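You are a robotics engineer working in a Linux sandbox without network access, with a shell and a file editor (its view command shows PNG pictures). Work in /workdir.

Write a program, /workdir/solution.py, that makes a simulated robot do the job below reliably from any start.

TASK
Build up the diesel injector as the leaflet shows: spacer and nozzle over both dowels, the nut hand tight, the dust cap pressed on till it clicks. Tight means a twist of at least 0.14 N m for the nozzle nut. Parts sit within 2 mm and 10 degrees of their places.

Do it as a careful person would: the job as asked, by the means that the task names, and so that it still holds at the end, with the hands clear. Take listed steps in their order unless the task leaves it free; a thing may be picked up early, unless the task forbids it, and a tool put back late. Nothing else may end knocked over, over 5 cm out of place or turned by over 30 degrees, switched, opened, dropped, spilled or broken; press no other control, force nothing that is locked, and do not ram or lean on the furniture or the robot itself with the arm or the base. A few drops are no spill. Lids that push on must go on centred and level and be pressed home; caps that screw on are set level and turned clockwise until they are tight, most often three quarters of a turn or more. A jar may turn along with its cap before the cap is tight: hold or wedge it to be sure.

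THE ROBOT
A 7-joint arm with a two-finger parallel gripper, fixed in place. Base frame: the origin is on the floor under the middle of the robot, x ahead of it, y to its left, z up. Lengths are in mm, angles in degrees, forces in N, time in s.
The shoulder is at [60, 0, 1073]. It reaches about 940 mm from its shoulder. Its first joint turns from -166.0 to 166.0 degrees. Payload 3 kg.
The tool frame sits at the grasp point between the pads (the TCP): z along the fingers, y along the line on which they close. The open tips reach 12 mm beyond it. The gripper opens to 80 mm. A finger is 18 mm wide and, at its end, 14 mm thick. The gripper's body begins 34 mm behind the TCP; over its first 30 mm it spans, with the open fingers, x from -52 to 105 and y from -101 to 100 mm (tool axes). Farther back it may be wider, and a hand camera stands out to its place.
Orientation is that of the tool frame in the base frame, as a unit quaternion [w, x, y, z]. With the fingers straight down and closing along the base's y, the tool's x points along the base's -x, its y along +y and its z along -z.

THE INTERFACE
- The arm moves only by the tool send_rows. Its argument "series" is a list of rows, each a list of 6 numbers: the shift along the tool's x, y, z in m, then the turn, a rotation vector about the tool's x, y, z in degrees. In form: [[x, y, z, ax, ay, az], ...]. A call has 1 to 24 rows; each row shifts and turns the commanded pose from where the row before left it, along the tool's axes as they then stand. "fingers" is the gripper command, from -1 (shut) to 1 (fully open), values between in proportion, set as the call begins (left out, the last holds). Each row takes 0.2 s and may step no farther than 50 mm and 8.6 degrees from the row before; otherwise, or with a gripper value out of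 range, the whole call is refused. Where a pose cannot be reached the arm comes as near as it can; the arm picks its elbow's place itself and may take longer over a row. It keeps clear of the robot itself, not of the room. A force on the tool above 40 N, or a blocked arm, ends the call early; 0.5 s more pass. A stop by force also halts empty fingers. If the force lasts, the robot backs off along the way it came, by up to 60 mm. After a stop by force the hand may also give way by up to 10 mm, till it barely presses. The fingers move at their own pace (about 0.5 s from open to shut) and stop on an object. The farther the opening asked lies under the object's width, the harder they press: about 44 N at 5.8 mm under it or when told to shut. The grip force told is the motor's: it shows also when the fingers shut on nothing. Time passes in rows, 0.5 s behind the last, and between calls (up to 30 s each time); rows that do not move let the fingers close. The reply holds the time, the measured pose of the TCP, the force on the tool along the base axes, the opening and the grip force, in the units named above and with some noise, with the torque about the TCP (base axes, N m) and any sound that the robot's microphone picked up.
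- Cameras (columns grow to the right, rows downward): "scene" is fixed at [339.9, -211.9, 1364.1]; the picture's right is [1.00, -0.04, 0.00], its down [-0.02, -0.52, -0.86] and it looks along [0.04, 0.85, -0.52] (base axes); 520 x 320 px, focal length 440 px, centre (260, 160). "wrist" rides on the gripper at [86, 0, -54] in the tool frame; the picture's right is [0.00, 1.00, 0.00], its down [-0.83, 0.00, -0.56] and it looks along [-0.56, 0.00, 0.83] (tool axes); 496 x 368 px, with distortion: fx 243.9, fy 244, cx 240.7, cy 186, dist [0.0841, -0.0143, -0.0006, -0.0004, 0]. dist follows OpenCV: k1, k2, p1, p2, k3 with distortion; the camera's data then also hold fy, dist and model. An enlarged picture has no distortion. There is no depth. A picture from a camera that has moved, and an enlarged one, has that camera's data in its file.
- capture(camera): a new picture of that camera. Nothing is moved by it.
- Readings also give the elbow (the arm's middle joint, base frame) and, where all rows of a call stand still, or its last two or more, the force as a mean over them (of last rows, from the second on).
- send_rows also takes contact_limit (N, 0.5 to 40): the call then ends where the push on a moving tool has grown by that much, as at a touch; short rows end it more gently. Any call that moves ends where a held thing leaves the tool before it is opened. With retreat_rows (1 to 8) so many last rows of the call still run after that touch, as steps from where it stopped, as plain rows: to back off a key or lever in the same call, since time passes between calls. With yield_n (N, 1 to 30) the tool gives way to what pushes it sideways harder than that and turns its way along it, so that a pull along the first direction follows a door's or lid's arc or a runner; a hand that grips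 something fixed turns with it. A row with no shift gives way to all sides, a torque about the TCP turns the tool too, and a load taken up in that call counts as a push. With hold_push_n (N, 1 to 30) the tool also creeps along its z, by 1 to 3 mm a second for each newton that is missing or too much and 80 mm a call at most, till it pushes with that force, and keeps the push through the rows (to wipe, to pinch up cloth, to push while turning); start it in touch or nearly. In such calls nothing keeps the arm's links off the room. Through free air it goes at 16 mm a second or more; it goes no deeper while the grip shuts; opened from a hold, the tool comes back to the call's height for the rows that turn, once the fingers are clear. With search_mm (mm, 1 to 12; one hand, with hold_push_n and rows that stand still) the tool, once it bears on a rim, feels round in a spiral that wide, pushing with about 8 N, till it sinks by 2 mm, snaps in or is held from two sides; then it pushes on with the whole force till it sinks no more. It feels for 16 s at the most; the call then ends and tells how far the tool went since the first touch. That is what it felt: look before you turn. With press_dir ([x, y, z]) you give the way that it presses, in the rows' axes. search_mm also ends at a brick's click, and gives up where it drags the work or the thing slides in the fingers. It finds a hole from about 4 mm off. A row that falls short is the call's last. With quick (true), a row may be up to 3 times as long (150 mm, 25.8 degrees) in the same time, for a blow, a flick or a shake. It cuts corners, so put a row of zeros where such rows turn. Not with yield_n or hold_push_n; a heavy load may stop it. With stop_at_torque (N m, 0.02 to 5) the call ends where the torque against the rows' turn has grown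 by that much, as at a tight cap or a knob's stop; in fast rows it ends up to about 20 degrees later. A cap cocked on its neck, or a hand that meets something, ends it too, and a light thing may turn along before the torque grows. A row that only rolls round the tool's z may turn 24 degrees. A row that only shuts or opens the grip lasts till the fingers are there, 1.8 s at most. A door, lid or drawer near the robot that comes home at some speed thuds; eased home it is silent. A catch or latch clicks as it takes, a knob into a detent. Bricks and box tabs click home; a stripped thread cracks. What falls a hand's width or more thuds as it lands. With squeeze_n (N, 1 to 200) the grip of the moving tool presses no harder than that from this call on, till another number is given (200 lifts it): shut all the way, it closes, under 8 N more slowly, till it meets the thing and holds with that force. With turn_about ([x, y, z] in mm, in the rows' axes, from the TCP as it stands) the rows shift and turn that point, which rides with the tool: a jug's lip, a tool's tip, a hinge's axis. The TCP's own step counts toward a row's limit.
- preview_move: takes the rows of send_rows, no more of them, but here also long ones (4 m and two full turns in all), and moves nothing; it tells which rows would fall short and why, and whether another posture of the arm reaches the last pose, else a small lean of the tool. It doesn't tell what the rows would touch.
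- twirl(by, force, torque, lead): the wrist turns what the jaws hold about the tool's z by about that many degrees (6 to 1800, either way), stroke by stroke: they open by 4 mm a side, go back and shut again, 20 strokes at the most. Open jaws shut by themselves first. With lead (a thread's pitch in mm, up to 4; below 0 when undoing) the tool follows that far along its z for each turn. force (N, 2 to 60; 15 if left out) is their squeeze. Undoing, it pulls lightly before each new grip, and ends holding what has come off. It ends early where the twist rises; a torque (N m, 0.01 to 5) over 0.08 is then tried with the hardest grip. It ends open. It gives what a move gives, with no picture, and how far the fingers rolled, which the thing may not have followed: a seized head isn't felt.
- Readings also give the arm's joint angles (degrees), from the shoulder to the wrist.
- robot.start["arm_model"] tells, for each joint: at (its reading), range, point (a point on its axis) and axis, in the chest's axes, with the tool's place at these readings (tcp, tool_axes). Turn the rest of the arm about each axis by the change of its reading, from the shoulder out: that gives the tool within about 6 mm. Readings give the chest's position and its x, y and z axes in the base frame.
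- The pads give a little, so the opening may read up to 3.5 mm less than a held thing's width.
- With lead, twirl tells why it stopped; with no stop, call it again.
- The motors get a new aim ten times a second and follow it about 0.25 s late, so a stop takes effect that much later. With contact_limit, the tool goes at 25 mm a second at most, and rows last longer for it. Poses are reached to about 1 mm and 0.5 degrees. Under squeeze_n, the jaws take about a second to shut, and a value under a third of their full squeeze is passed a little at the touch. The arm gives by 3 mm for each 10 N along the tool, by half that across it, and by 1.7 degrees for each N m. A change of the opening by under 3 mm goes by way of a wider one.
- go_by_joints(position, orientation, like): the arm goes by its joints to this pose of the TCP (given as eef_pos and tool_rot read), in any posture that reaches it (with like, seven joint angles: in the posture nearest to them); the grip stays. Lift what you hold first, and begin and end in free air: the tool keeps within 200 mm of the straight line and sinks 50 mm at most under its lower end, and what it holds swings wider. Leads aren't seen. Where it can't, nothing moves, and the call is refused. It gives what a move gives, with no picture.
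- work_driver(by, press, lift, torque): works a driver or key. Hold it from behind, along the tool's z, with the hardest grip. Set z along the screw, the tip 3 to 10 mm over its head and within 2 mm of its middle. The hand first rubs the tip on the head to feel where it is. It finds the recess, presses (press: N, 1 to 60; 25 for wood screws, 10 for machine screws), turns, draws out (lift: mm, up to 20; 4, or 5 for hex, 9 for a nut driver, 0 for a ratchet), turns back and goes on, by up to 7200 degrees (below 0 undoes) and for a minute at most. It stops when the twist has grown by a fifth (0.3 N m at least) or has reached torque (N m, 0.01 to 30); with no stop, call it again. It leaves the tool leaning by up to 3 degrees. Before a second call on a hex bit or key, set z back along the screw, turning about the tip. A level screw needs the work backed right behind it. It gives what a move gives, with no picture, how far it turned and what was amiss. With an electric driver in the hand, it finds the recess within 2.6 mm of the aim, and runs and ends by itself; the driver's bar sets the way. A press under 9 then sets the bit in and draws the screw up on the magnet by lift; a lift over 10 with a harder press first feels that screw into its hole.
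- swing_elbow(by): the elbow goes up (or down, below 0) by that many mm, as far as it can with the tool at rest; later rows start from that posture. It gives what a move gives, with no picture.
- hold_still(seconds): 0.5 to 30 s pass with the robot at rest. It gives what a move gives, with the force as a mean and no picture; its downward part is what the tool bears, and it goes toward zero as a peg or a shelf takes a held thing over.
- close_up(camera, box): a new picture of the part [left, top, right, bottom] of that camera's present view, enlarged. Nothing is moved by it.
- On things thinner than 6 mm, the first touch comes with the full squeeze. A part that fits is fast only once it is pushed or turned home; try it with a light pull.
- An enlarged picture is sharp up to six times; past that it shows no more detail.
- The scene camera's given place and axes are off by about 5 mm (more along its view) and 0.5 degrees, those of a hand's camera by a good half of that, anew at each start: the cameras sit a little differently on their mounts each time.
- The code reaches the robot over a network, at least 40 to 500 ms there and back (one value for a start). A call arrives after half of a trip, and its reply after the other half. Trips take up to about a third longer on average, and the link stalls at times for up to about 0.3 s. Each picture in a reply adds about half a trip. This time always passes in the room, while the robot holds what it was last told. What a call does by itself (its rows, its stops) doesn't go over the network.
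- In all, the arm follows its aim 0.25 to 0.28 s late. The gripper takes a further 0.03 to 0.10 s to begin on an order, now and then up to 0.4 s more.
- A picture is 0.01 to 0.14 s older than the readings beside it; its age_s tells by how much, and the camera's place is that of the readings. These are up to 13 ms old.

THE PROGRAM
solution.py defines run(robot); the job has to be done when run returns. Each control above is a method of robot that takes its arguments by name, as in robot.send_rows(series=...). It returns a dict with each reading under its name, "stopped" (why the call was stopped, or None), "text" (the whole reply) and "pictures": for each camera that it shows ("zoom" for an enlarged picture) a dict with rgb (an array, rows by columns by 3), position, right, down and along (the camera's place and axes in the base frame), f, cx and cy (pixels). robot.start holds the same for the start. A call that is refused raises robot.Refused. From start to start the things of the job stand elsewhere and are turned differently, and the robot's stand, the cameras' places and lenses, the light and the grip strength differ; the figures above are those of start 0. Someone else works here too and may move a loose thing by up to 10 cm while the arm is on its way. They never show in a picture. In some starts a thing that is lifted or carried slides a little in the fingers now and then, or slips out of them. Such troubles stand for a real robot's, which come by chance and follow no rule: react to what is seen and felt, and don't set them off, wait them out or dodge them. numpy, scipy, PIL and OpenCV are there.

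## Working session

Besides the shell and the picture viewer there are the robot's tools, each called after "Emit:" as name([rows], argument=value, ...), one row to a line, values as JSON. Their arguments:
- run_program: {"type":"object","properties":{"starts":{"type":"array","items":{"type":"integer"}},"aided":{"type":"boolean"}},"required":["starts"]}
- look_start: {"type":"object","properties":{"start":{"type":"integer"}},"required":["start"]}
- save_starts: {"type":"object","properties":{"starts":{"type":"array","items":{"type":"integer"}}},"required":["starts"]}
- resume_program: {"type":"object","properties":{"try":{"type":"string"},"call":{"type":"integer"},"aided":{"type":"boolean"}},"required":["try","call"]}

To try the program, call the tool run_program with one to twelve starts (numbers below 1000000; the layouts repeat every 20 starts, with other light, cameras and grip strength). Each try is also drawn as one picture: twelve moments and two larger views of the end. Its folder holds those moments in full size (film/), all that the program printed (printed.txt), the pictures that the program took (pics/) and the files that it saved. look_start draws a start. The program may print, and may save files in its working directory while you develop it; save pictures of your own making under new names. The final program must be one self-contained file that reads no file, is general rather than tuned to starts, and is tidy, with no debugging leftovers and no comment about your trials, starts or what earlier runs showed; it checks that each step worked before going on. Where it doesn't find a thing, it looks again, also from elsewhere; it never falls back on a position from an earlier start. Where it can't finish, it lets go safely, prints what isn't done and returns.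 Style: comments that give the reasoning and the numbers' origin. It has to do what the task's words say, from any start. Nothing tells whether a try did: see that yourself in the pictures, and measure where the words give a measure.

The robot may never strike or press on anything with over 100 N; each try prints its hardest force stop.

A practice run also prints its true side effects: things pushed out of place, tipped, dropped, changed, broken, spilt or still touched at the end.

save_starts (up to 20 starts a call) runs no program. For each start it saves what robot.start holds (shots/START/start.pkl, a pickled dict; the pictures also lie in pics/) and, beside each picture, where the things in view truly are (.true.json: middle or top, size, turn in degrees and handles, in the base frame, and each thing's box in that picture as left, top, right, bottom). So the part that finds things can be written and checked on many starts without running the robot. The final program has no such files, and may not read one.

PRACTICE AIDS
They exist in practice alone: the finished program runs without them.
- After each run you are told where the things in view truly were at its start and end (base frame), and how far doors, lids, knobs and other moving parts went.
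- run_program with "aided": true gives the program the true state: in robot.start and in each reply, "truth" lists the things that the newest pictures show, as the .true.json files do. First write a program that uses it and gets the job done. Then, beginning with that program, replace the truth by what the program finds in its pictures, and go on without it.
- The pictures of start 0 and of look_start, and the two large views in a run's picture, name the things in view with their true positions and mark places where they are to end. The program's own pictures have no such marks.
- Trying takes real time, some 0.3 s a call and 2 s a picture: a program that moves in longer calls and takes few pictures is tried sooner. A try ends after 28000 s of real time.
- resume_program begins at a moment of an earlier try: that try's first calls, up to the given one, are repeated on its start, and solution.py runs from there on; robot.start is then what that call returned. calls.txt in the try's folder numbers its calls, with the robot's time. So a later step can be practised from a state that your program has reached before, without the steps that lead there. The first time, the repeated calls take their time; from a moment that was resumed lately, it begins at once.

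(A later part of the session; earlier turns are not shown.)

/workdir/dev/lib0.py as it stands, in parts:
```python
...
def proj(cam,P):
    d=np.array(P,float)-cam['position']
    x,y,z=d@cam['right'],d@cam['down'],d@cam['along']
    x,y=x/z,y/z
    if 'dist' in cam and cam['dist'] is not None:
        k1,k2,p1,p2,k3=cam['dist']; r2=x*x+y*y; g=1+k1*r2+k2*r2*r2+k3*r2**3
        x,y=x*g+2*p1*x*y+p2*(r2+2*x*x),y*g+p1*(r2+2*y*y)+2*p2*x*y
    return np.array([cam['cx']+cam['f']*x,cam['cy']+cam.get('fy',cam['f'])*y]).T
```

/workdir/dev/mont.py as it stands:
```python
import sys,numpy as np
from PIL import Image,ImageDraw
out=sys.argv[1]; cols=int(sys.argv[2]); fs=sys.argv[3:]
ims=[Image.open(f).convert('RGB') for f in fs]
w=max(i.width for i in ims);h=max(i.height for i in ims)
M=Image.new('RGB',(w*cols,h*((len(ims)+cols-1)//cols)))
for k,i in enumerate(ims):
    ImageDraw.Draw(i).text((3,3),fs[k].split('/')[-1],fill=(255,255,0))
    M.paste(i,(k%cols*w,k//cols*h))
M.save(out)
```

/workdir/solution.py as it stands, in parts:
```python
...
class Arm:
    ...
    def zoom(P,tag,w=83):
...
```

```bash
cd /workdir; R=$(ls -d runs/* | tail -1); cut -c1-200 $R/printed.txt | head -48; python3 dev/mont.py dev/m.png 3 $R/pics/*zoom.png; python3 dev/mont.py dev/m2.png 3 $R/pics/*wrist.png
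```

```text
go [400. 400. 950.] -> [399.0, 400.5, 949.2] ang [0.21 0.09 0.03] None [-0.7, 1.0, -0.4] [66.7, 6.0, -17.0, 131.0, 2.9, 43.3, 2.7] []
x.2 3.2 [398.9, 400.5, 949.2] [-0.001, -0.382, 0.924, 0.002] [-0.4, -0.1, -0.6] 80.1 0.0
x.2 4.0 [398.8, 399.3, 950.2] [-0.001, -0.382, 0.924, 0.002] [-0.3, 0.0, -0.2] 80.1 0.1
x.2 4.8 [398.7, 399.3, 950.2] [-0.001, -0.382, 0.924, 0.002] [-0.3, -0.1, 0.1] 80.1 0.0
x.2 5.7 [398.7, 399.3, 950.2] [-0.001, -0.382, 0.924, 0.002] [-0.3, 0.3, 0.3] 80.1 0.0
x.2 6.5 [398.7, 399.3, 950.2] [-0.001, -0.382, 0.924, 0.002] [-0.3, -0.1, 0.1] 80.1 0.0
x.2 7.4 [398.7, 399.3, 950.2] [-0.001, -0.382, 0.924, 0.002] [0.1, -0.3, -0.5] 80.1 0.0
x.2 8.2 [398.7, 399.3, 950.2] [-0.001, -0.382, 0.924, 0.002] [1.1, 0.3, -0.9] 80.1 0.0
x.2 9.0 [398.7, 399.3, 950.2] [-0.001, -0.382, 0.924, 0.002] [0.2, -0.1, 0.4] 80.1 0.1
x.2 9.9 [398.7, 399.3, 950.2] [-0.001, -0.382, 0.924, 0.002] [-0.6, 0.4, 0.6] 80.1 0.1
x.2 10.7 [398.8, 398.3, 950.1] [-0.001, -0.382, 0.924, 0.002] [0.3, 0.1, 0.9] 80.1 0.0
x.2 11.5 [398.8, 398.4, 950.0] [-0.001, -0.382, 0.924, 0.002] [-0.3, -0.2, -0.5] 80.1 0.1
x.2 12.3 [397.7, 398.6, 950.1] [-0.001, -0.382, 0.924, 0.002] [0.2, -0.1, 0.9] 80.1 0.0
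x.2 13.2 [397.8, 398.5, 950.1] [-0.001, -0.382, 0.924, 0.002] [0.9, -0.8, 0.2] 80.1 0.1
x.2 14.0 [398.7, 397.3, 950.1] [-0.001, -0.382, 0.924, 0.002] [-0.2, 0.3, -0.1] 80.1 0.0
x.2 14.8 [398.6, 397.4, 950.1] [-0.001, -0.382, 0.924, 0.002] [-0.3, 0.9, 0.6] 80.1 0.0
x.2 15.6 [397.7, 397.7, 950.2] [-0.001, -0.382, 0.924, 0.002] [0.4, -0.3, 0.4] 80.1 0.1
x.2 16.5 [397.5, 397.6, 951.0] [-0.001, -0.382, 0.924, 0.002] [1.1, -0.7, -0.9] 80.1 0.0
x.2 17.3 [397.5, 397.6, 950.9] [-0.001, -0.382, 0.924, 0.002] [0.0, 0.3, 0.2] 80.1 0.1
x.2 18.1 [397.6, 397.6, 950.9] [-0.001, -0.382, 0.924, 0.002] [0.1, 1.0, 0.8] 80.1 0.1
x.2 18.9 [397.5, 397.6, 950.9] [-0.001, -0.382, 0.924, 0.002] [0.0, -0.6, 0.8] 80.1 0.0
go [397.5 397.6 930. ] -> [397.7, 396.9, 928.5] ang [0. 0. 0.] None [0.1, 0.5, 0.3] [66.1, 7.7, -16.5, 132.4, 3.7, 40.2, 2.1] []
go [447. 406. 930.] -> [447.1, 406.7, 930.1] ang [-0.43 -0.19  0.04] None [-0.1, 0.2, -0.2] [69.2, 14.3, -23.1, 123.7, 7.7, 43.7, 21.0] []
go [447.  406.  798.5] -> [445.6, 406.1, 799.9] ang [0.09 0.13 0.25] None [0.0, -0.5, -0.2] [63.8, 29.9, -16.1, 123.7, 16.2, 28.5, 15.1] []
go [447.  406.  753.5] -> [447.5, 406.2, 753.8] ang [0. 0. 0.] None [0.1, -1.0, -0.3] [62.3, 36.6, -14.0, 121.4, 19.8, 24.4, 12.4] []
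grip 29.1 [447.5, 406.0, 753.7] [0.0, -0.174, 0.985, -0.003] [1.3, 0.5, -0.5] 16.4 43.9
go [447.  406.  783.5] -> [446.1, 406.0, 783.2] ang [0. 0. 0.] None [0.1, 0.5, 0.7] [63.7, 32.3, -15.8, 123.0, 18.1, 27.0, 14.0] []
lifted 31.1 [446.3, 406.3, 783.1] [0.0, -0.174, 0.985, -0.003] [0.2, -0.2, -0.4] 16.4 43.6
[{'name': 'spacer disc', 'centre': [446.0, 406.0, 775.0], 'size': [18.0, 18.0, 10.0], 'yaw': 110.0, 'tilt': 0, 'foot_top_z': [770.0, 780.0]}]
go [447.  406.  750.5] -> [447.5, 406.9, 753.6] ang [0. 0. 0.] stopped in row 1: the force on the tool changed by as much as was asked; the commanded pose now lies on the row's line, as far along as t
open 34.7 [447.5, 406.9, 753.6] [0.0, -0.174, 0.985, -0.003] [0.7, -0.9, -0.8] 48.1 0.1
go [447.5 406.9 930. ] -> [448.7, 405.0, 928.9] ang [ 0.07  0.25 -0.  ] None [-0.1, 0.1, -1.1] [67.0, 14.0, -21.1, 124.2, 6.9, 42.8, 21.3] []
go [387. 477. 930.] -> [384.3, 478.6, 929.6] ang [-0.11 -0.3   0.05] None [0.6, -0.1, 0.5] [68.6, 16.0, -13.1, 120.2, 4.9, 44.6, 2.4] []
go [387. 477. 820.] -> [388.8, 477.1, 822.8] ang [ 0.16  0.2  -0.15] None [-0.1, 0.4, -0.4] [68.0, 28.5, -12.2, 120.4, 10.9, 32.2, -2.0] []
go [387. 477. 775.] -> [388.0, 477.1, 774.5] ang [0. 0. 0.] None [-0.4, 1.3, 0.0] [66.3, 34.7, -10.0, 119.0, 12.5, 27.3, -3.0] []
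grip 45.7 [387.8, 477.0, 774.4] [-0.001, -0.423, 0.906, 0.0] [0.2, -0.5, 0.6] 27.1 43.9
go [387. 477. 805.] -> [386.5, 478.4, 805.0] ang [-0.06 -0.15 -0.  ] None [-0.5, 0.8, -0.8] [67.2, 30.7, -10.9, 120.0, 11.0, 30.4, -1.8] []
lifted 47.6 [386.9, 478.6, 805.4] [-0.001, -0.423, 0.906, 0.0] [0.6, -0.4, -0.7] 27.1 44.4
[{'name': 'nozzle nut', 'centre': [387.0, 478.0, 793.0], 'size': [27.0, 28.0, 45.0], 'yaw': -130.0, 'tilt': 0, 'foot_top_z': [771.0, 816.0]}]
go [387. 477. 772.] -> [387.7, 476.3, 774.4] ang [0. 0. 0.] stopped in row 1: the force on the tool changed by as much as was asked; the commanded pose now lies on the row's line, as far along as the 
open 51.2 [387.7, 476.2, 773.5] [-0.001, -0.423, 0.906, 0.0] [0.5, 0.1, 0.5] 47.7 0.1
go [387.7 476.2 930. ] -> [388.8, 474.8, 928.1] ang [0. 0. 0.] None [-0.8, 0.1, -0.7] [69.2, 16.1, -14.2, 120.5, 5.6, 44.1, 1.5] []
go [506. 624. 930.] -> [503.9, 624.6, 929.8] ang [-0.1  -0.13 -0.03] None [-0.1, 0.1, 0.4] [65.5, 50.9, -17.6, 63.8, 14.8, 67.5, 35.3] []
go [506. 624. 815.] -> [508.5, 624.2, 817.6] ang [0.21 0.14 0.13] None [0.5, 0.2, 0.4] [63.7, 60.3, -15.1, 63.5, 15.6, 58.1, 34.5] []
go [506. 624. 770.] -> [505.6, 623.6, 769.4] ang [0. 0. 0.] None [0.1, 0.9, 0.1] [63.2, 65.1, -14.1, 62.0, 15.8, 54.7, 34.7] []
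grip 62.2 [505.5, 623.6, 769.4] [0.0, -0.114, 0.993, 0.001] [-0.2, -0.2, -0.6] 7.8 44.3
go [506. 624. 800.] -> [506.3, 623.5, 800.5] ang [0. 0. 0.] None [-0.3, -0.6, 0.5] [63.4, 61.5, -14.3, 63.8, 15.2, 56.4, 34.7] []
lifted 64.3 [506.4, 623.3, 800.2] [0.0, -0.114, 0.993, 0.001] [-0.4, -0.9, -0.2] 7.8 44.4
```

View /workdir/dev/m.png

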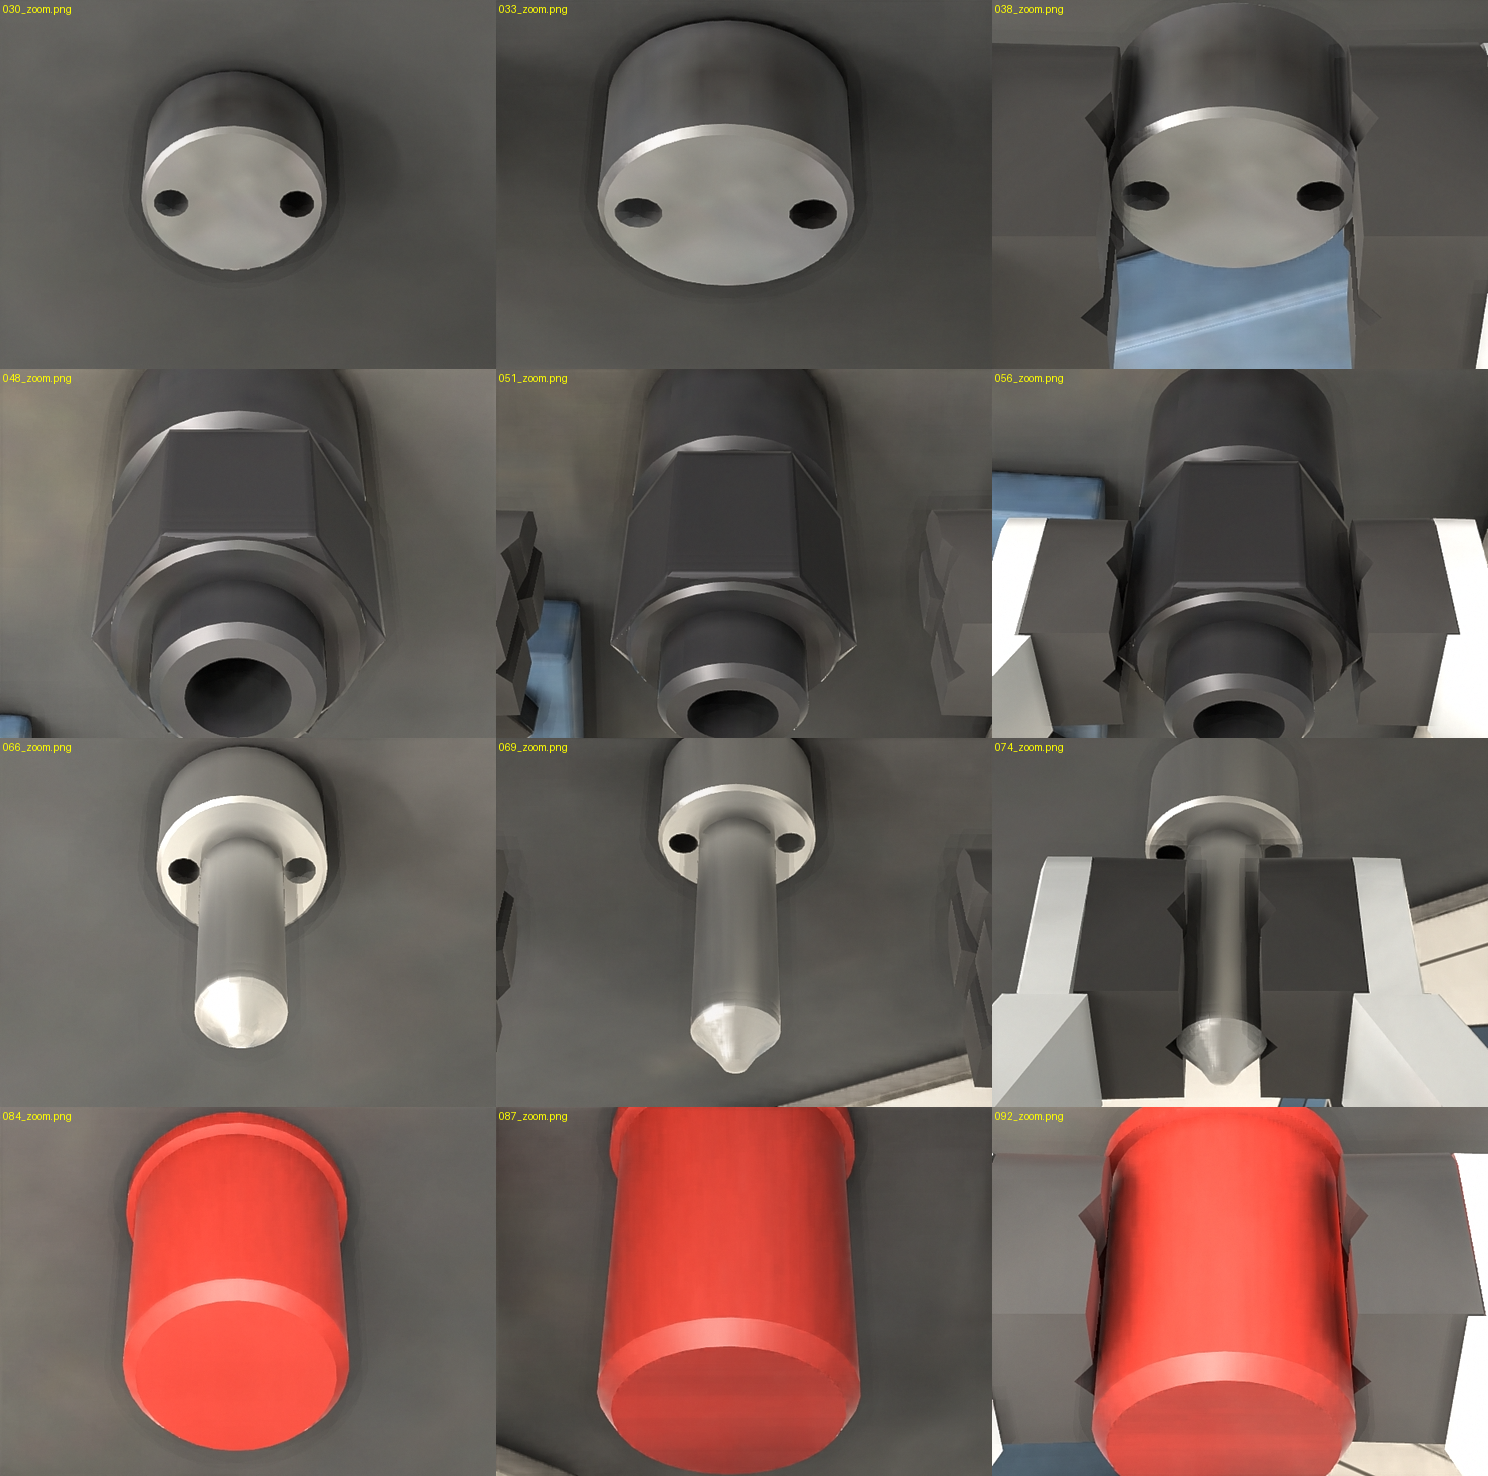

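```bash
cd /workdir; cat > dev/meas.py <<'E'
import sys; sys.path.insert(0,'dev')
from lib0 import *
import json,glob
from PIL import Image
from scipy.optimize import least_squares
from scipy.ndimage import map_coordinates
def load(f):
    c={k:np.array(v) if isinstance(v,list) else v for k,v in json.load(open(f[:-4]+'.json')).items()}
    c['rgb']=np.array(Image.open(f).convert('RGB')); return c
def cam(z,x):
    Rc=np.array([z['right'],z['down'],z['along']]).T
    c=dict(z); c['position']=z['position']+Rc@x[:3]; R2=Rc@Rot.from_rotvec(np.radians(x[3:6])).as_matrix()
    c['right'],c['down'],c['along']=R2.T; return c
X=np.array([1.68,-1.43,-3.86,-.09,-.09,-.03])
# side-on rectification: image resampled on the vertical plane through the axis that faces the camera
def rect(c,P,zr=(-5,50),xr=18,s=12):
    d=np.r_[(P-c['position'])[:2],0]; d/=np.linalg.norm(d); e=np.cross(d,[0,0,1.])
    xs=np.arange(-xr,xr,1/s); zs=np.arange(zr[1],zr[0],-1/s)
    Q=P+xs[None,:,None]*e+zs[:,None,None]*np.array([0,0,1.])
    uv=proj(c,Q.reshape(-1,3)).reshape(len(zs),len(xs),2).astype(np.float32)-.5
    im=cv2.remap(c['rgb'],uv[...,0],uv[...,1],cv2.INTER_CUBIC)
    return im
if __name__=='__main__':
    out=[]
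    for f,P in [('005_start0/pics/033',[447,406,740]),('005_start0/pics/051',[387,477,740]),('005_start0/pics/069',[506,624,740]),('005_start0/pics/087',[637,489,740])]:
        c=cam(load(f'runs/{f}_zoom.png'),X); im=rect(c,np.array(P,float))
        im=(255*(im/255.)**.6).astype(np.uint8)
        for z in range(0,50,5):
            y=int((50-z)*12); cv2.line(im,(0,y),(30,y),(255,255,0)); cv2.putText(im,str(z),(32,y+4),0,.4,(255,255,0))
        for x in range(-15,16,5):
            cv2.line(im,((18+x)*12,0),((18+x)*12,20),(255,255,0))
        out.append(im)
    Image.fromarray(np.hstack(out)).save('dev/m.png')
E
python3 dev/meas.py
```

```text
(no output)
```

View /workdir/dev/m.png

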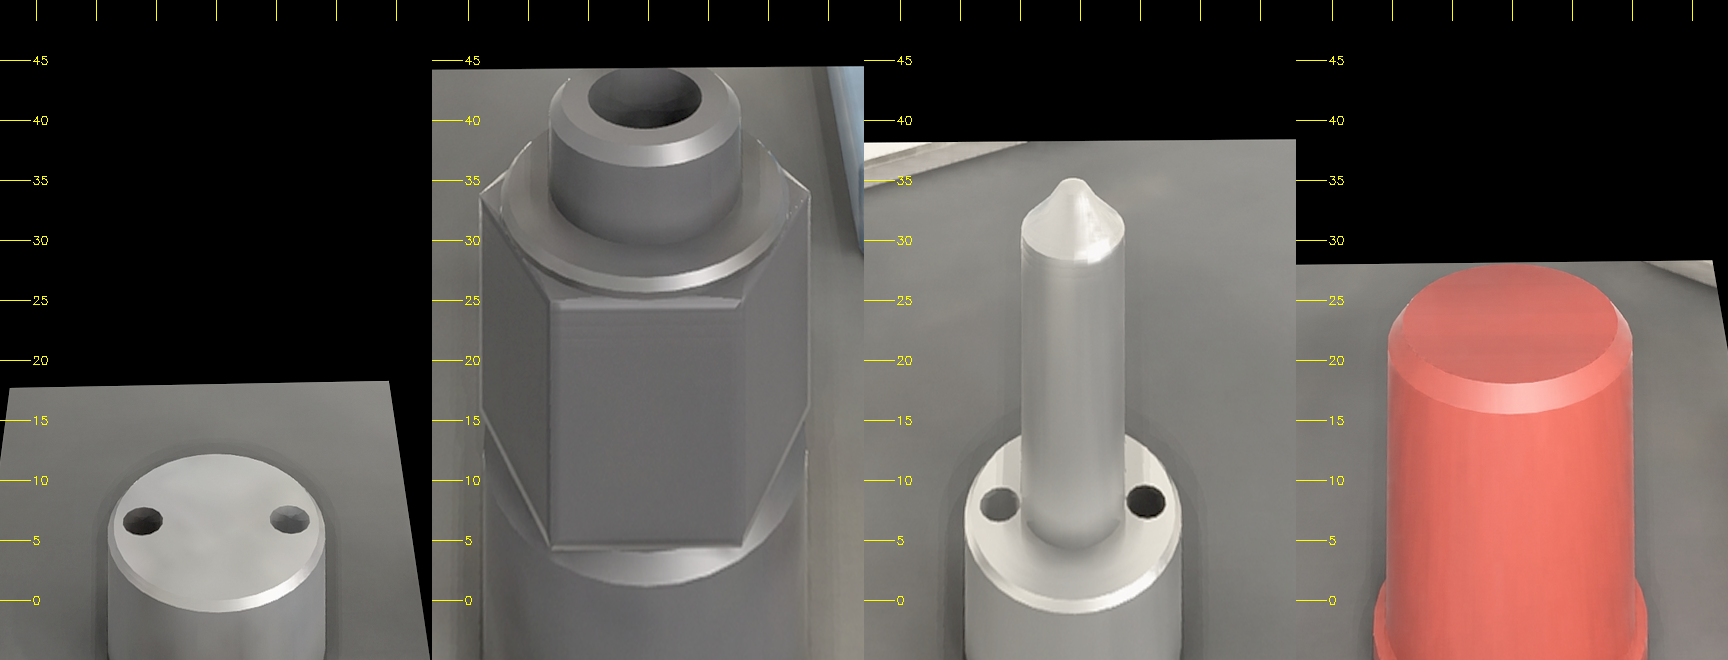

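```bash
cd /workdir; cat > dev/meas2.py <<'E'
from meas import *
def ring(cx,cy,z,r,n):
    a=(np.arange(n)+.5)*2*np.pi/n
    return np.c_[cx+r*np.cos(a),cy+r*np.sin(a),np.full(n,z)],np.c_[-np.sin(a),np.cos(a),0*a]
def line(p,q,n):
    t=(np.arange(n)[:,None]+1)/(n+1); p=np.array(p);q=np.array(q)
    return p+t*(q-p),np.tile((q-p)/np.linalg.norm(q-p),(n,1))
def edges(m,eye):
    E=[]
    for cx,cy,prof in m['solids']:
        for r,z,*fl in prof:
            if not fl: E.append(ring(cx,cy,z,r,64 if r>3 else 16))
        rho=np.hypot(eye[0]-cx,eye[1]-cy); ph=np.arctan2(eye[1]-cy,eye[0]-cx)
        for (r0,z0,*_),(r1,z1,*_) in zip(prof,prof[1:]):
            if abs(z1-z0)<1.7 or (m.get('nolimb') and m['nolimb'](z0,z1)): continue
            c=np.clip((r0+(r1-r0)*(eye[2]-z0)/(z1-z0))/rho,-1,1)
            for s in(1,-1):
                a=ph+s*np.arccos(c); E.append(line([cx+r0*np.cos(a),cy+r0*np.sin(a),z0],[cx+r1*np.cos(a),cy+r1*np.sin(a),z1],10))
    for c in m.get('rings',[]): E.append(ring(*c,32))
    if 'hex' in m:
        R,z0,z1=m['hex']; a=np.radians(np.arange(7)*60+30); V=np.c_[R*np.cos(a),R*np.sin(a)]
        for k in range(6):
            E+= [line([*V[k],z0],[*V[k],z1],10),line([*V[k],z1],[*V[k+1],z1],8),line([*V[k],z0],[*V[k+1],z0],8)]
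    return np.vstack([e[0] for e in E]),np.vstack([e[1] for e in E])
def visible(m,P,eye):
    d=eye-P; d/=np.linalg.norm(d,axis=1)[:,None]
    Q=P[:,None]+d[:,None]*np.geomspace(.3,60,40)[None,:,None]
    hid=np.zeros(Q.shape[:2],bool)
    for cx,cy,prof in m['solids']:
        r=np.interp(Q[...,2],[p[1] for p in prof],[p[0] for p in prof],left=0,right=0)
        hid|=np.hypot(Q[...,0]-cx,Q[...,1]-cy)<r-.05
    if 'hex' in m:
        R,z0,z1=m['hex']; a=np.radians([0,60,120])
        hid|=(np.abs(Q[...,:2]@np.array([np.cos(a),np.sin(a)])).max(-1)<R*.866-.05)&(Q[...,2]>z0)&(Q[...,2]<z1)
    return ~hid.any(1)
D=dict(sr=8.8,sh=10,sc=.6,hp=6,hr=1.6,
 zr=8.8,zh=10,zc=.6,zs=4.4,z1=33.5,z2=36,r2=1.5,z3=37.3,r3=.8,
 nr=13.5,n0=16,n1=17.5,nx=14.1,nb=17.5,nt=36.5,n2=12,n3=37,n4=38,n5=11.2,nn=8,nh=45,nc=1,nq=4.8,
 cf=11,c0=2,c1=10.2,c2=10,c3=24.5,c4=8.8,ch=26,c5=2.5,
 br=10,bc=1,bh=2,dr=1.25,d1=15.5,d2=17.3,dt=.3,dp=6)
def model(n,d):
    globals().update(d)
    if n=='s': return dict(solids=[(0,0,[(sr,0,0),(sr,sh-sc),(sr-sc,sh)])],rings=[(hp,0,sh,hr),(-hp,0,sh,hr)])
    if n=='z': return dict(solids=[(0,0,[(zr,0,0),(zr,zh-zc),(zr-zc,zh),(zs,zh+.01,0),(zs,z1),(r2,z2,0),(r3,z3)])],rings=[(hp,0,zh,hr),(-hp,0,zh,hr)])
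    if n=='n': return dict(solids=[(0,0,[(nr,0,0),(nr,n0),(n2,n1,0),(n2,n3),(n5,n4),(nn,n4+.01,0),(nn,nh-nc),(nn-nc,nh)])],rings=[(0,0,nh,nq)],hex=(nx,nb,nt),nolimb=lambda a,b:10<a<30)
    if n=='c': return dict(solids=[(0,0,[(cf,0),(cf,c0),(c1,c5),(c2,c3),(c4,ch)])])
    if n=='f': return dict(solids=[(0,0,[(br,-10,0),(br,-bc),(br-bc,0)])]+[(s*dp,0,[(dr,0,0),(dr,d1,0),(dt,d2)]) for s in(1,-1)],rings=[(0,0,0,bh)])
obs=[]
poses={'f':[519.3,477.6,846,-45.3],'f3':[519.3,477.6,846,-45.3],'s':[447,406,740,110],'z':[506,624,740,-77],'n':[387,477,740,-130],'c':[637,489,740,0]}
del poses['f3']
for f in sorted(glob.glob('runs/004_start0/pics/*zoom.png'))+['runs/003_start0/pics/012_zoom.png']: obs.append(('f',load(f)))
for n,fs in dict(s=['3/018','5/030','5/033'],z=['3/024','5/066','5/069'],n=['3/030','5/048','5/051'],c=['3/036','5/084','5/087']).items():
    for f in fs: obs.append((n,load(f'runs/00{f[0]}_start0/pics/{f[2:]}_zoom.png')))
for n,c in obs: c['sm']=cv2.GaussianBlur(np.sqrt(c['rgb'].astype(np.float32)),(0,0),1.0)
keys=list(D); names=list(poses)
Xs=X.copy(); Xs[:3]+=3*np.array([0,.562,-.827])
x0=np.r_[Xs,np.ravel([poses[n] for n in names]),[D[k] for k in keys]]
sig=np.r_[[3]*3,[.3]*3,np.ravel([[3,3,3 if n=='f' else .01,5] for n in names]),[.5]*len(keys)]
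def geom(x,n,c):
    p=x[6+4*names.index(n):][:4]; R=Rot.from_euler('z',p[3],degrees=True).as_matrix()
    m=model(n,dict(zip(keys,x[6+4*len(names):]))); cc=cam(c,x[:6]); eye=(cc['position']-p[:3])@R
    P,T=edges(m,eye); return m,eye,P,proj(cc,P@R.T+p[:3]),proj(cc,(P+T*.01)@R.T+p[:3])
x=x0.copy()
for reach in [12,10,8,6,4,3,3,2,2]:
    M=[]
    for n,c in obs:
        m,eye,P,uv,uv2=geom(x,n,c); t=uv2-uv; t/=np.linalg.norm(t,axis=1)[:,None]; nr_=t[:,::-1]*[1,-1]
        ok=visible(m,P,eye)&(uv>12).all(1)&(uv<[484,356]).all(1)
        s=np.arange(-reach-1,reach+1.1,.25); q=uv[:,None]+nr_[:,None]*s[None,:,None]-.5
        prof=np.stack([map_coordinates(c['sm'][...,k],[q[...,1],q[...,0]],order=1,mode='nearest') for k in range(3)],-1)
        g=np.linalg.norm(prof[:,8:]-prof[:,:-8],axis=-1); s=s[4:-4]
        k=(g*np.exp(-.5*(s/reach)**2)).argmax(1); gm=g[np.arange(len(k)),k]; ok&=(gm>.35)&(k>0)&(k<len(s)-1)
        M.append((ok,uv+nr_*s[k][:,None],nr_,np.minimum(gm,1.5)/1.5))
    def res(x):
        r=[(((geom(x,n,c)[3]-q)*nr_).sum(1)*w)[ok] for (n,c),(ok,q,nr_,w) in zip(obs,M)]
        return np.r_[np.concatenate(r),(x-x0)/sig*.5]
    s=least_squares(res,x,loss='soft_l1',f_scale=.5,max_nfev=6); x=s.x; print(reach,np.median(np.abs(s.fun)),len(s.fun))
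np.set_printoptions(suppress=True)
print(x[:6].round(2)); print(x[6:6+4*len(names)].reshape(-1,4).round(2)); print({k:round(float(v),2) for k,v in zip(keys,x[6+4*len(names):])})
out=[]
for n,c in obs:
    m,eye,P,uv,_=geom(x,n,c); im=(255*(c['rgb']/255.)**.7).astype(np.uint8)
    for u in uv[visible(m,P,eye)]: cv2.circle(im,(int(u[0]*16-8),int(u[1]*16-8)),14,(0,255,0),-1,cv2.LINE_AA,4)
    out.append(im)
out=[out[i] for i in(0,1,2,9,10,12,13,14,15,16,18,19)]
Image.fromarray(np.vstack([np.hstack(out[i:i+4]) for i in(0,4,8)])).save('dev/m.png')
E
time PYTHONPATH=dev python3 dev/meas2.py
```

```text
Traceback (most recent call last):
  File "/workdir/dev/meas2.py", line 1, in <module>
    from meas import *
  File "/workdir/dev/meas.py", line 2, in <module>
    from lib0 import *
  File "/workdir/dev/lib0.py", line 1, in <module>
    import numpy as np, cv2, pickle
ModuleNotFoundError: No module named 'cv2'

real	0m0.404s
user	0m0.397s
sys	0m0.064s
```

View /workdir/dev/m.png

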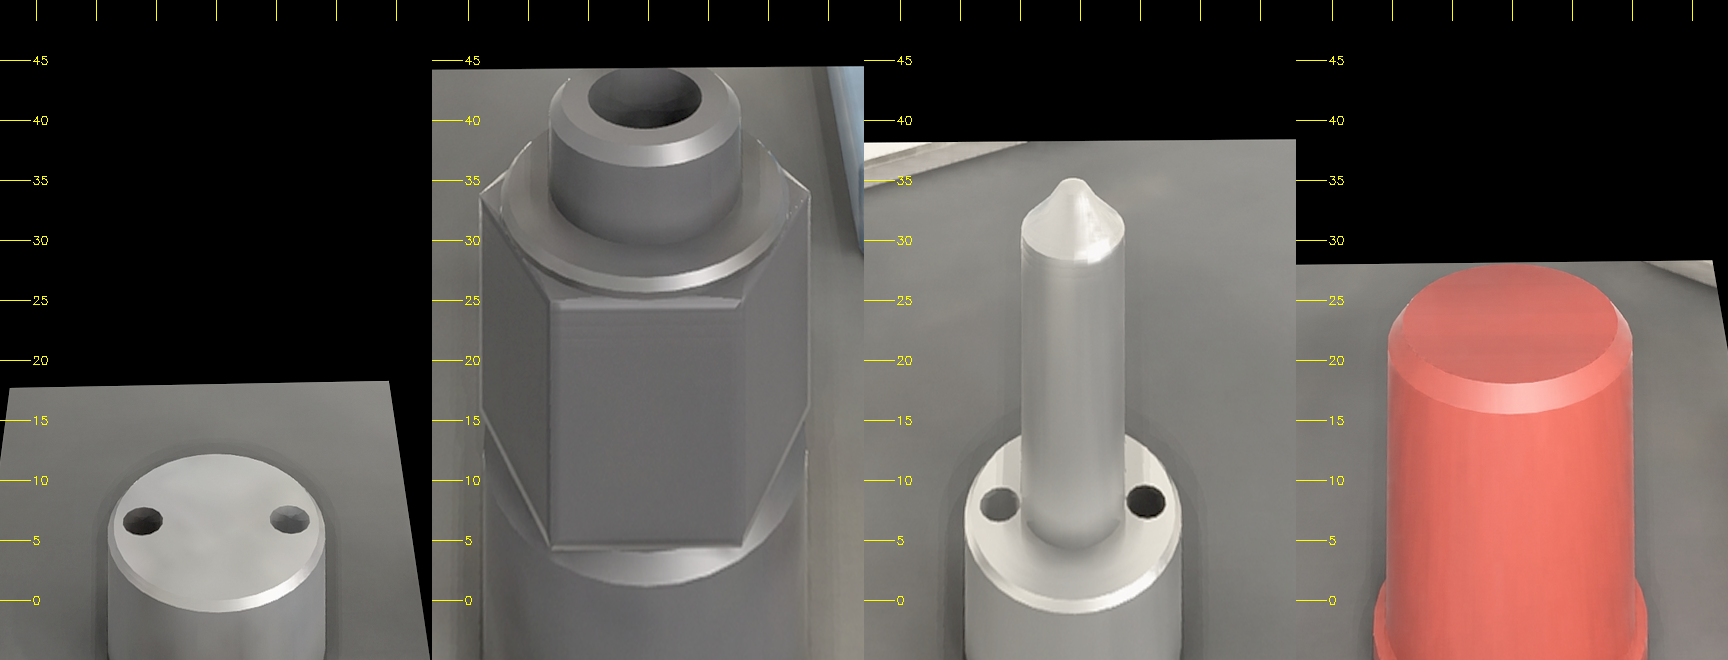

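```bash
cd /workdir; time python3 dev/meas2.py
```

```text
Traceback (most recent call last):
  File "/workdir/dev/meas2.py", line 77, in <module>
    s=least_squares(res,x,loss='soft_l1',f_scale=.5,max_nfev=6); x=s.x; print(reach,np.median(np.abs(s.fun)),len(s.fun))
  File "/workdir/dev/meas2.py", line 75, in res
    r=[(((geom(x,n,c)[3]-q)*nr_).sum(1)*w)[ok] for (n,c),(ok,q,nr_,w) in zip(obs,M)]
          ~~~~~~~~~~~~~~^~
ValueError: operands could not be broadcast together with shapes (252,2) (292,2) 

real	0m3.737s
user	0m3.728s
sys	0m0.259s
```

View /workdir/dev/m.png

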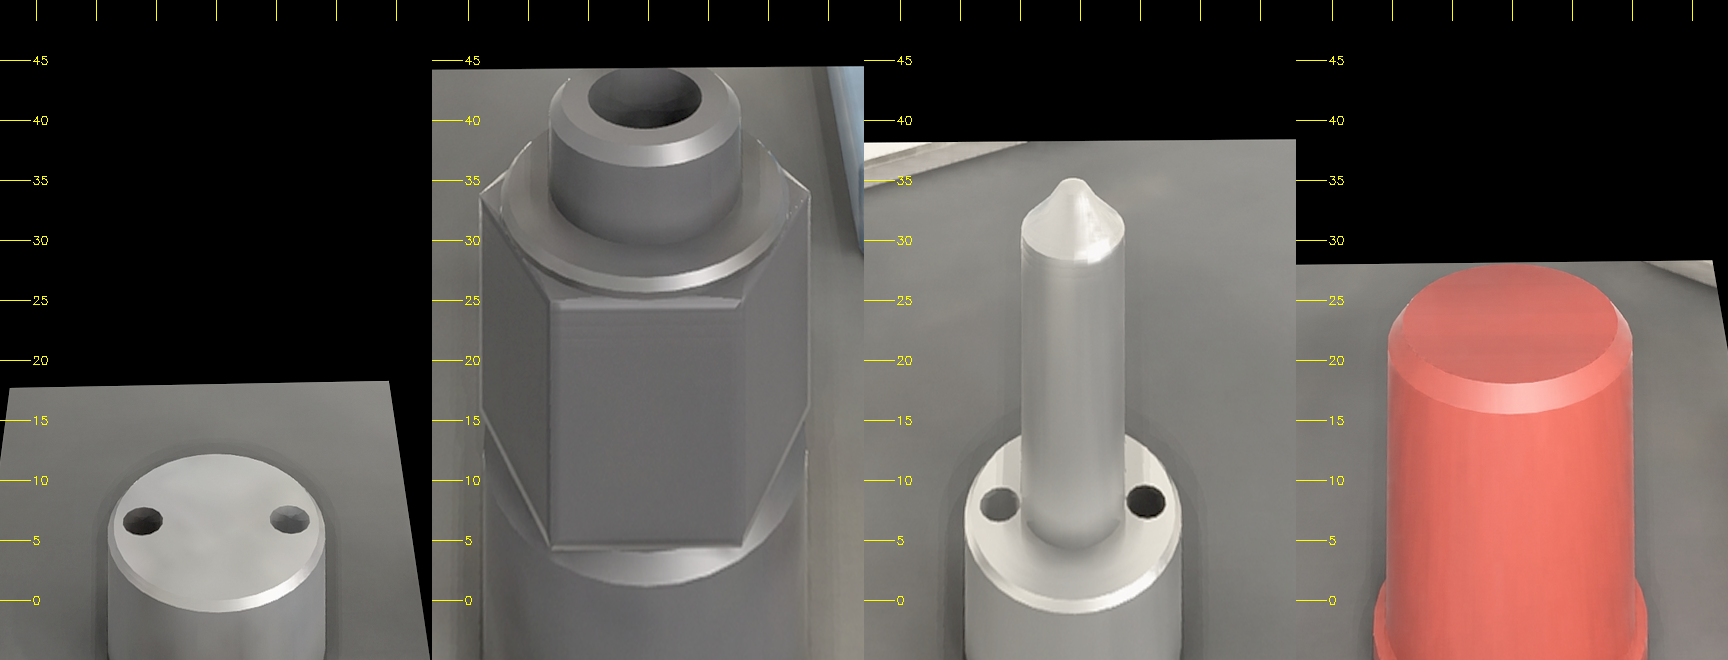

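```bash
cd /workdir; python3 - <<'E'
s=open('dev/meas2.py').read()
s=s.replace("for (r0,z0,*_),(r1,z1,*_) in zip(prof,prof[1:]):\n            if abs(z1-z0)<1.7 or (m.get('nolimb') and m['nolimb'](z0,z1)): continue","for i,((r0,z0,*_),(r1,z1,*_)) in enumerate(zip(prof,prof[1:])):\n            if i not in m['limb'] and cx==0: continue")
s=s.replace("if n=='s': return dict(","if n=='s': return dict(limb=[0],").replace("if n=='z': return dict(","if n=='z': return dict(limb=[0,3,4],").replace("if n=='n': return dict(","if n=='n': return dict(limb=[0,5],").replace("if n=='c': return dict(","if n=='c': return dict(limb=[0,2],").replace("if n=='f': return dict(","if n=='f': return dict(limb=[0],")
s=s.replace("64 if r>3 else 16","64 if r>3.3 else 16")
open('dev/meas2.py','w').write(s)
E
time python3 dev/meas2.py 2>&1 | tail -20
```

```text
12 1.208106235629998 5217
10 0.9100280003625586 5204
8 0.7657441632457397 5148
6 0.648637443559449 5101
4 0.5062211356240974 5047
3 0.44560028153248055 5013
3 0.4403408436543032 5013
2 0.2894774533374165 4904
2 0.27175548744884426 4897
[ 2.01  0.22 -6.53 -0.08 -0.2   0.25]
[[ 519.24  477.66  845.74  -45.38]
 [ 446.89  405.9   740.02  109.59]
 [ 505.93  624.53  740.    -76.73]
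 [ 387.13  477.4   740.01 -130.85]
 [ 636.9   489.43  739.98   -0.  ]]
{'sr': 9.02, 'sh': 9.76, 'sc': 0.5, 'hp': 6.12, 'hr': 1.63, 'zr': 9.01, 'zh': 10.69, 'zc': 0.04, 'zs': 4.31, 'z1': 34.05, 'z2': 36.44, 'r2': 1.92, 'z3': 37.46, 'r3': 1.28, 'nr': 13.42, 'n0': 17.31, 'n1': 17.5, 'nx': 13.68, 'nb': 18.22, 'nt': 36.87, 'n2': 12.03, 'n3': 37.25, 'n4': 37.25, 'n5': 12.02, 'nn': 8.01, 'nh': 44.87, 'nc': 1.02, 'nq': 4.77, 'cf': 11.43, 'c0': 1.76, 'c1': 10.42, 'c2': 10.22, 'c3': 24.8, 'c4': 9.05, 'ch': 26.38, 'c5': 2.16, 'br': 10.49, 'bc': 1.19, 'bh': 1.97, 'dr': 1.26, 'd1': 15.65, 'd2': 17.44, 'dt': 0.01, 'dp': 6.18}
real	1m1.985s
user	1m4.322s
sys	0m0.476s
```

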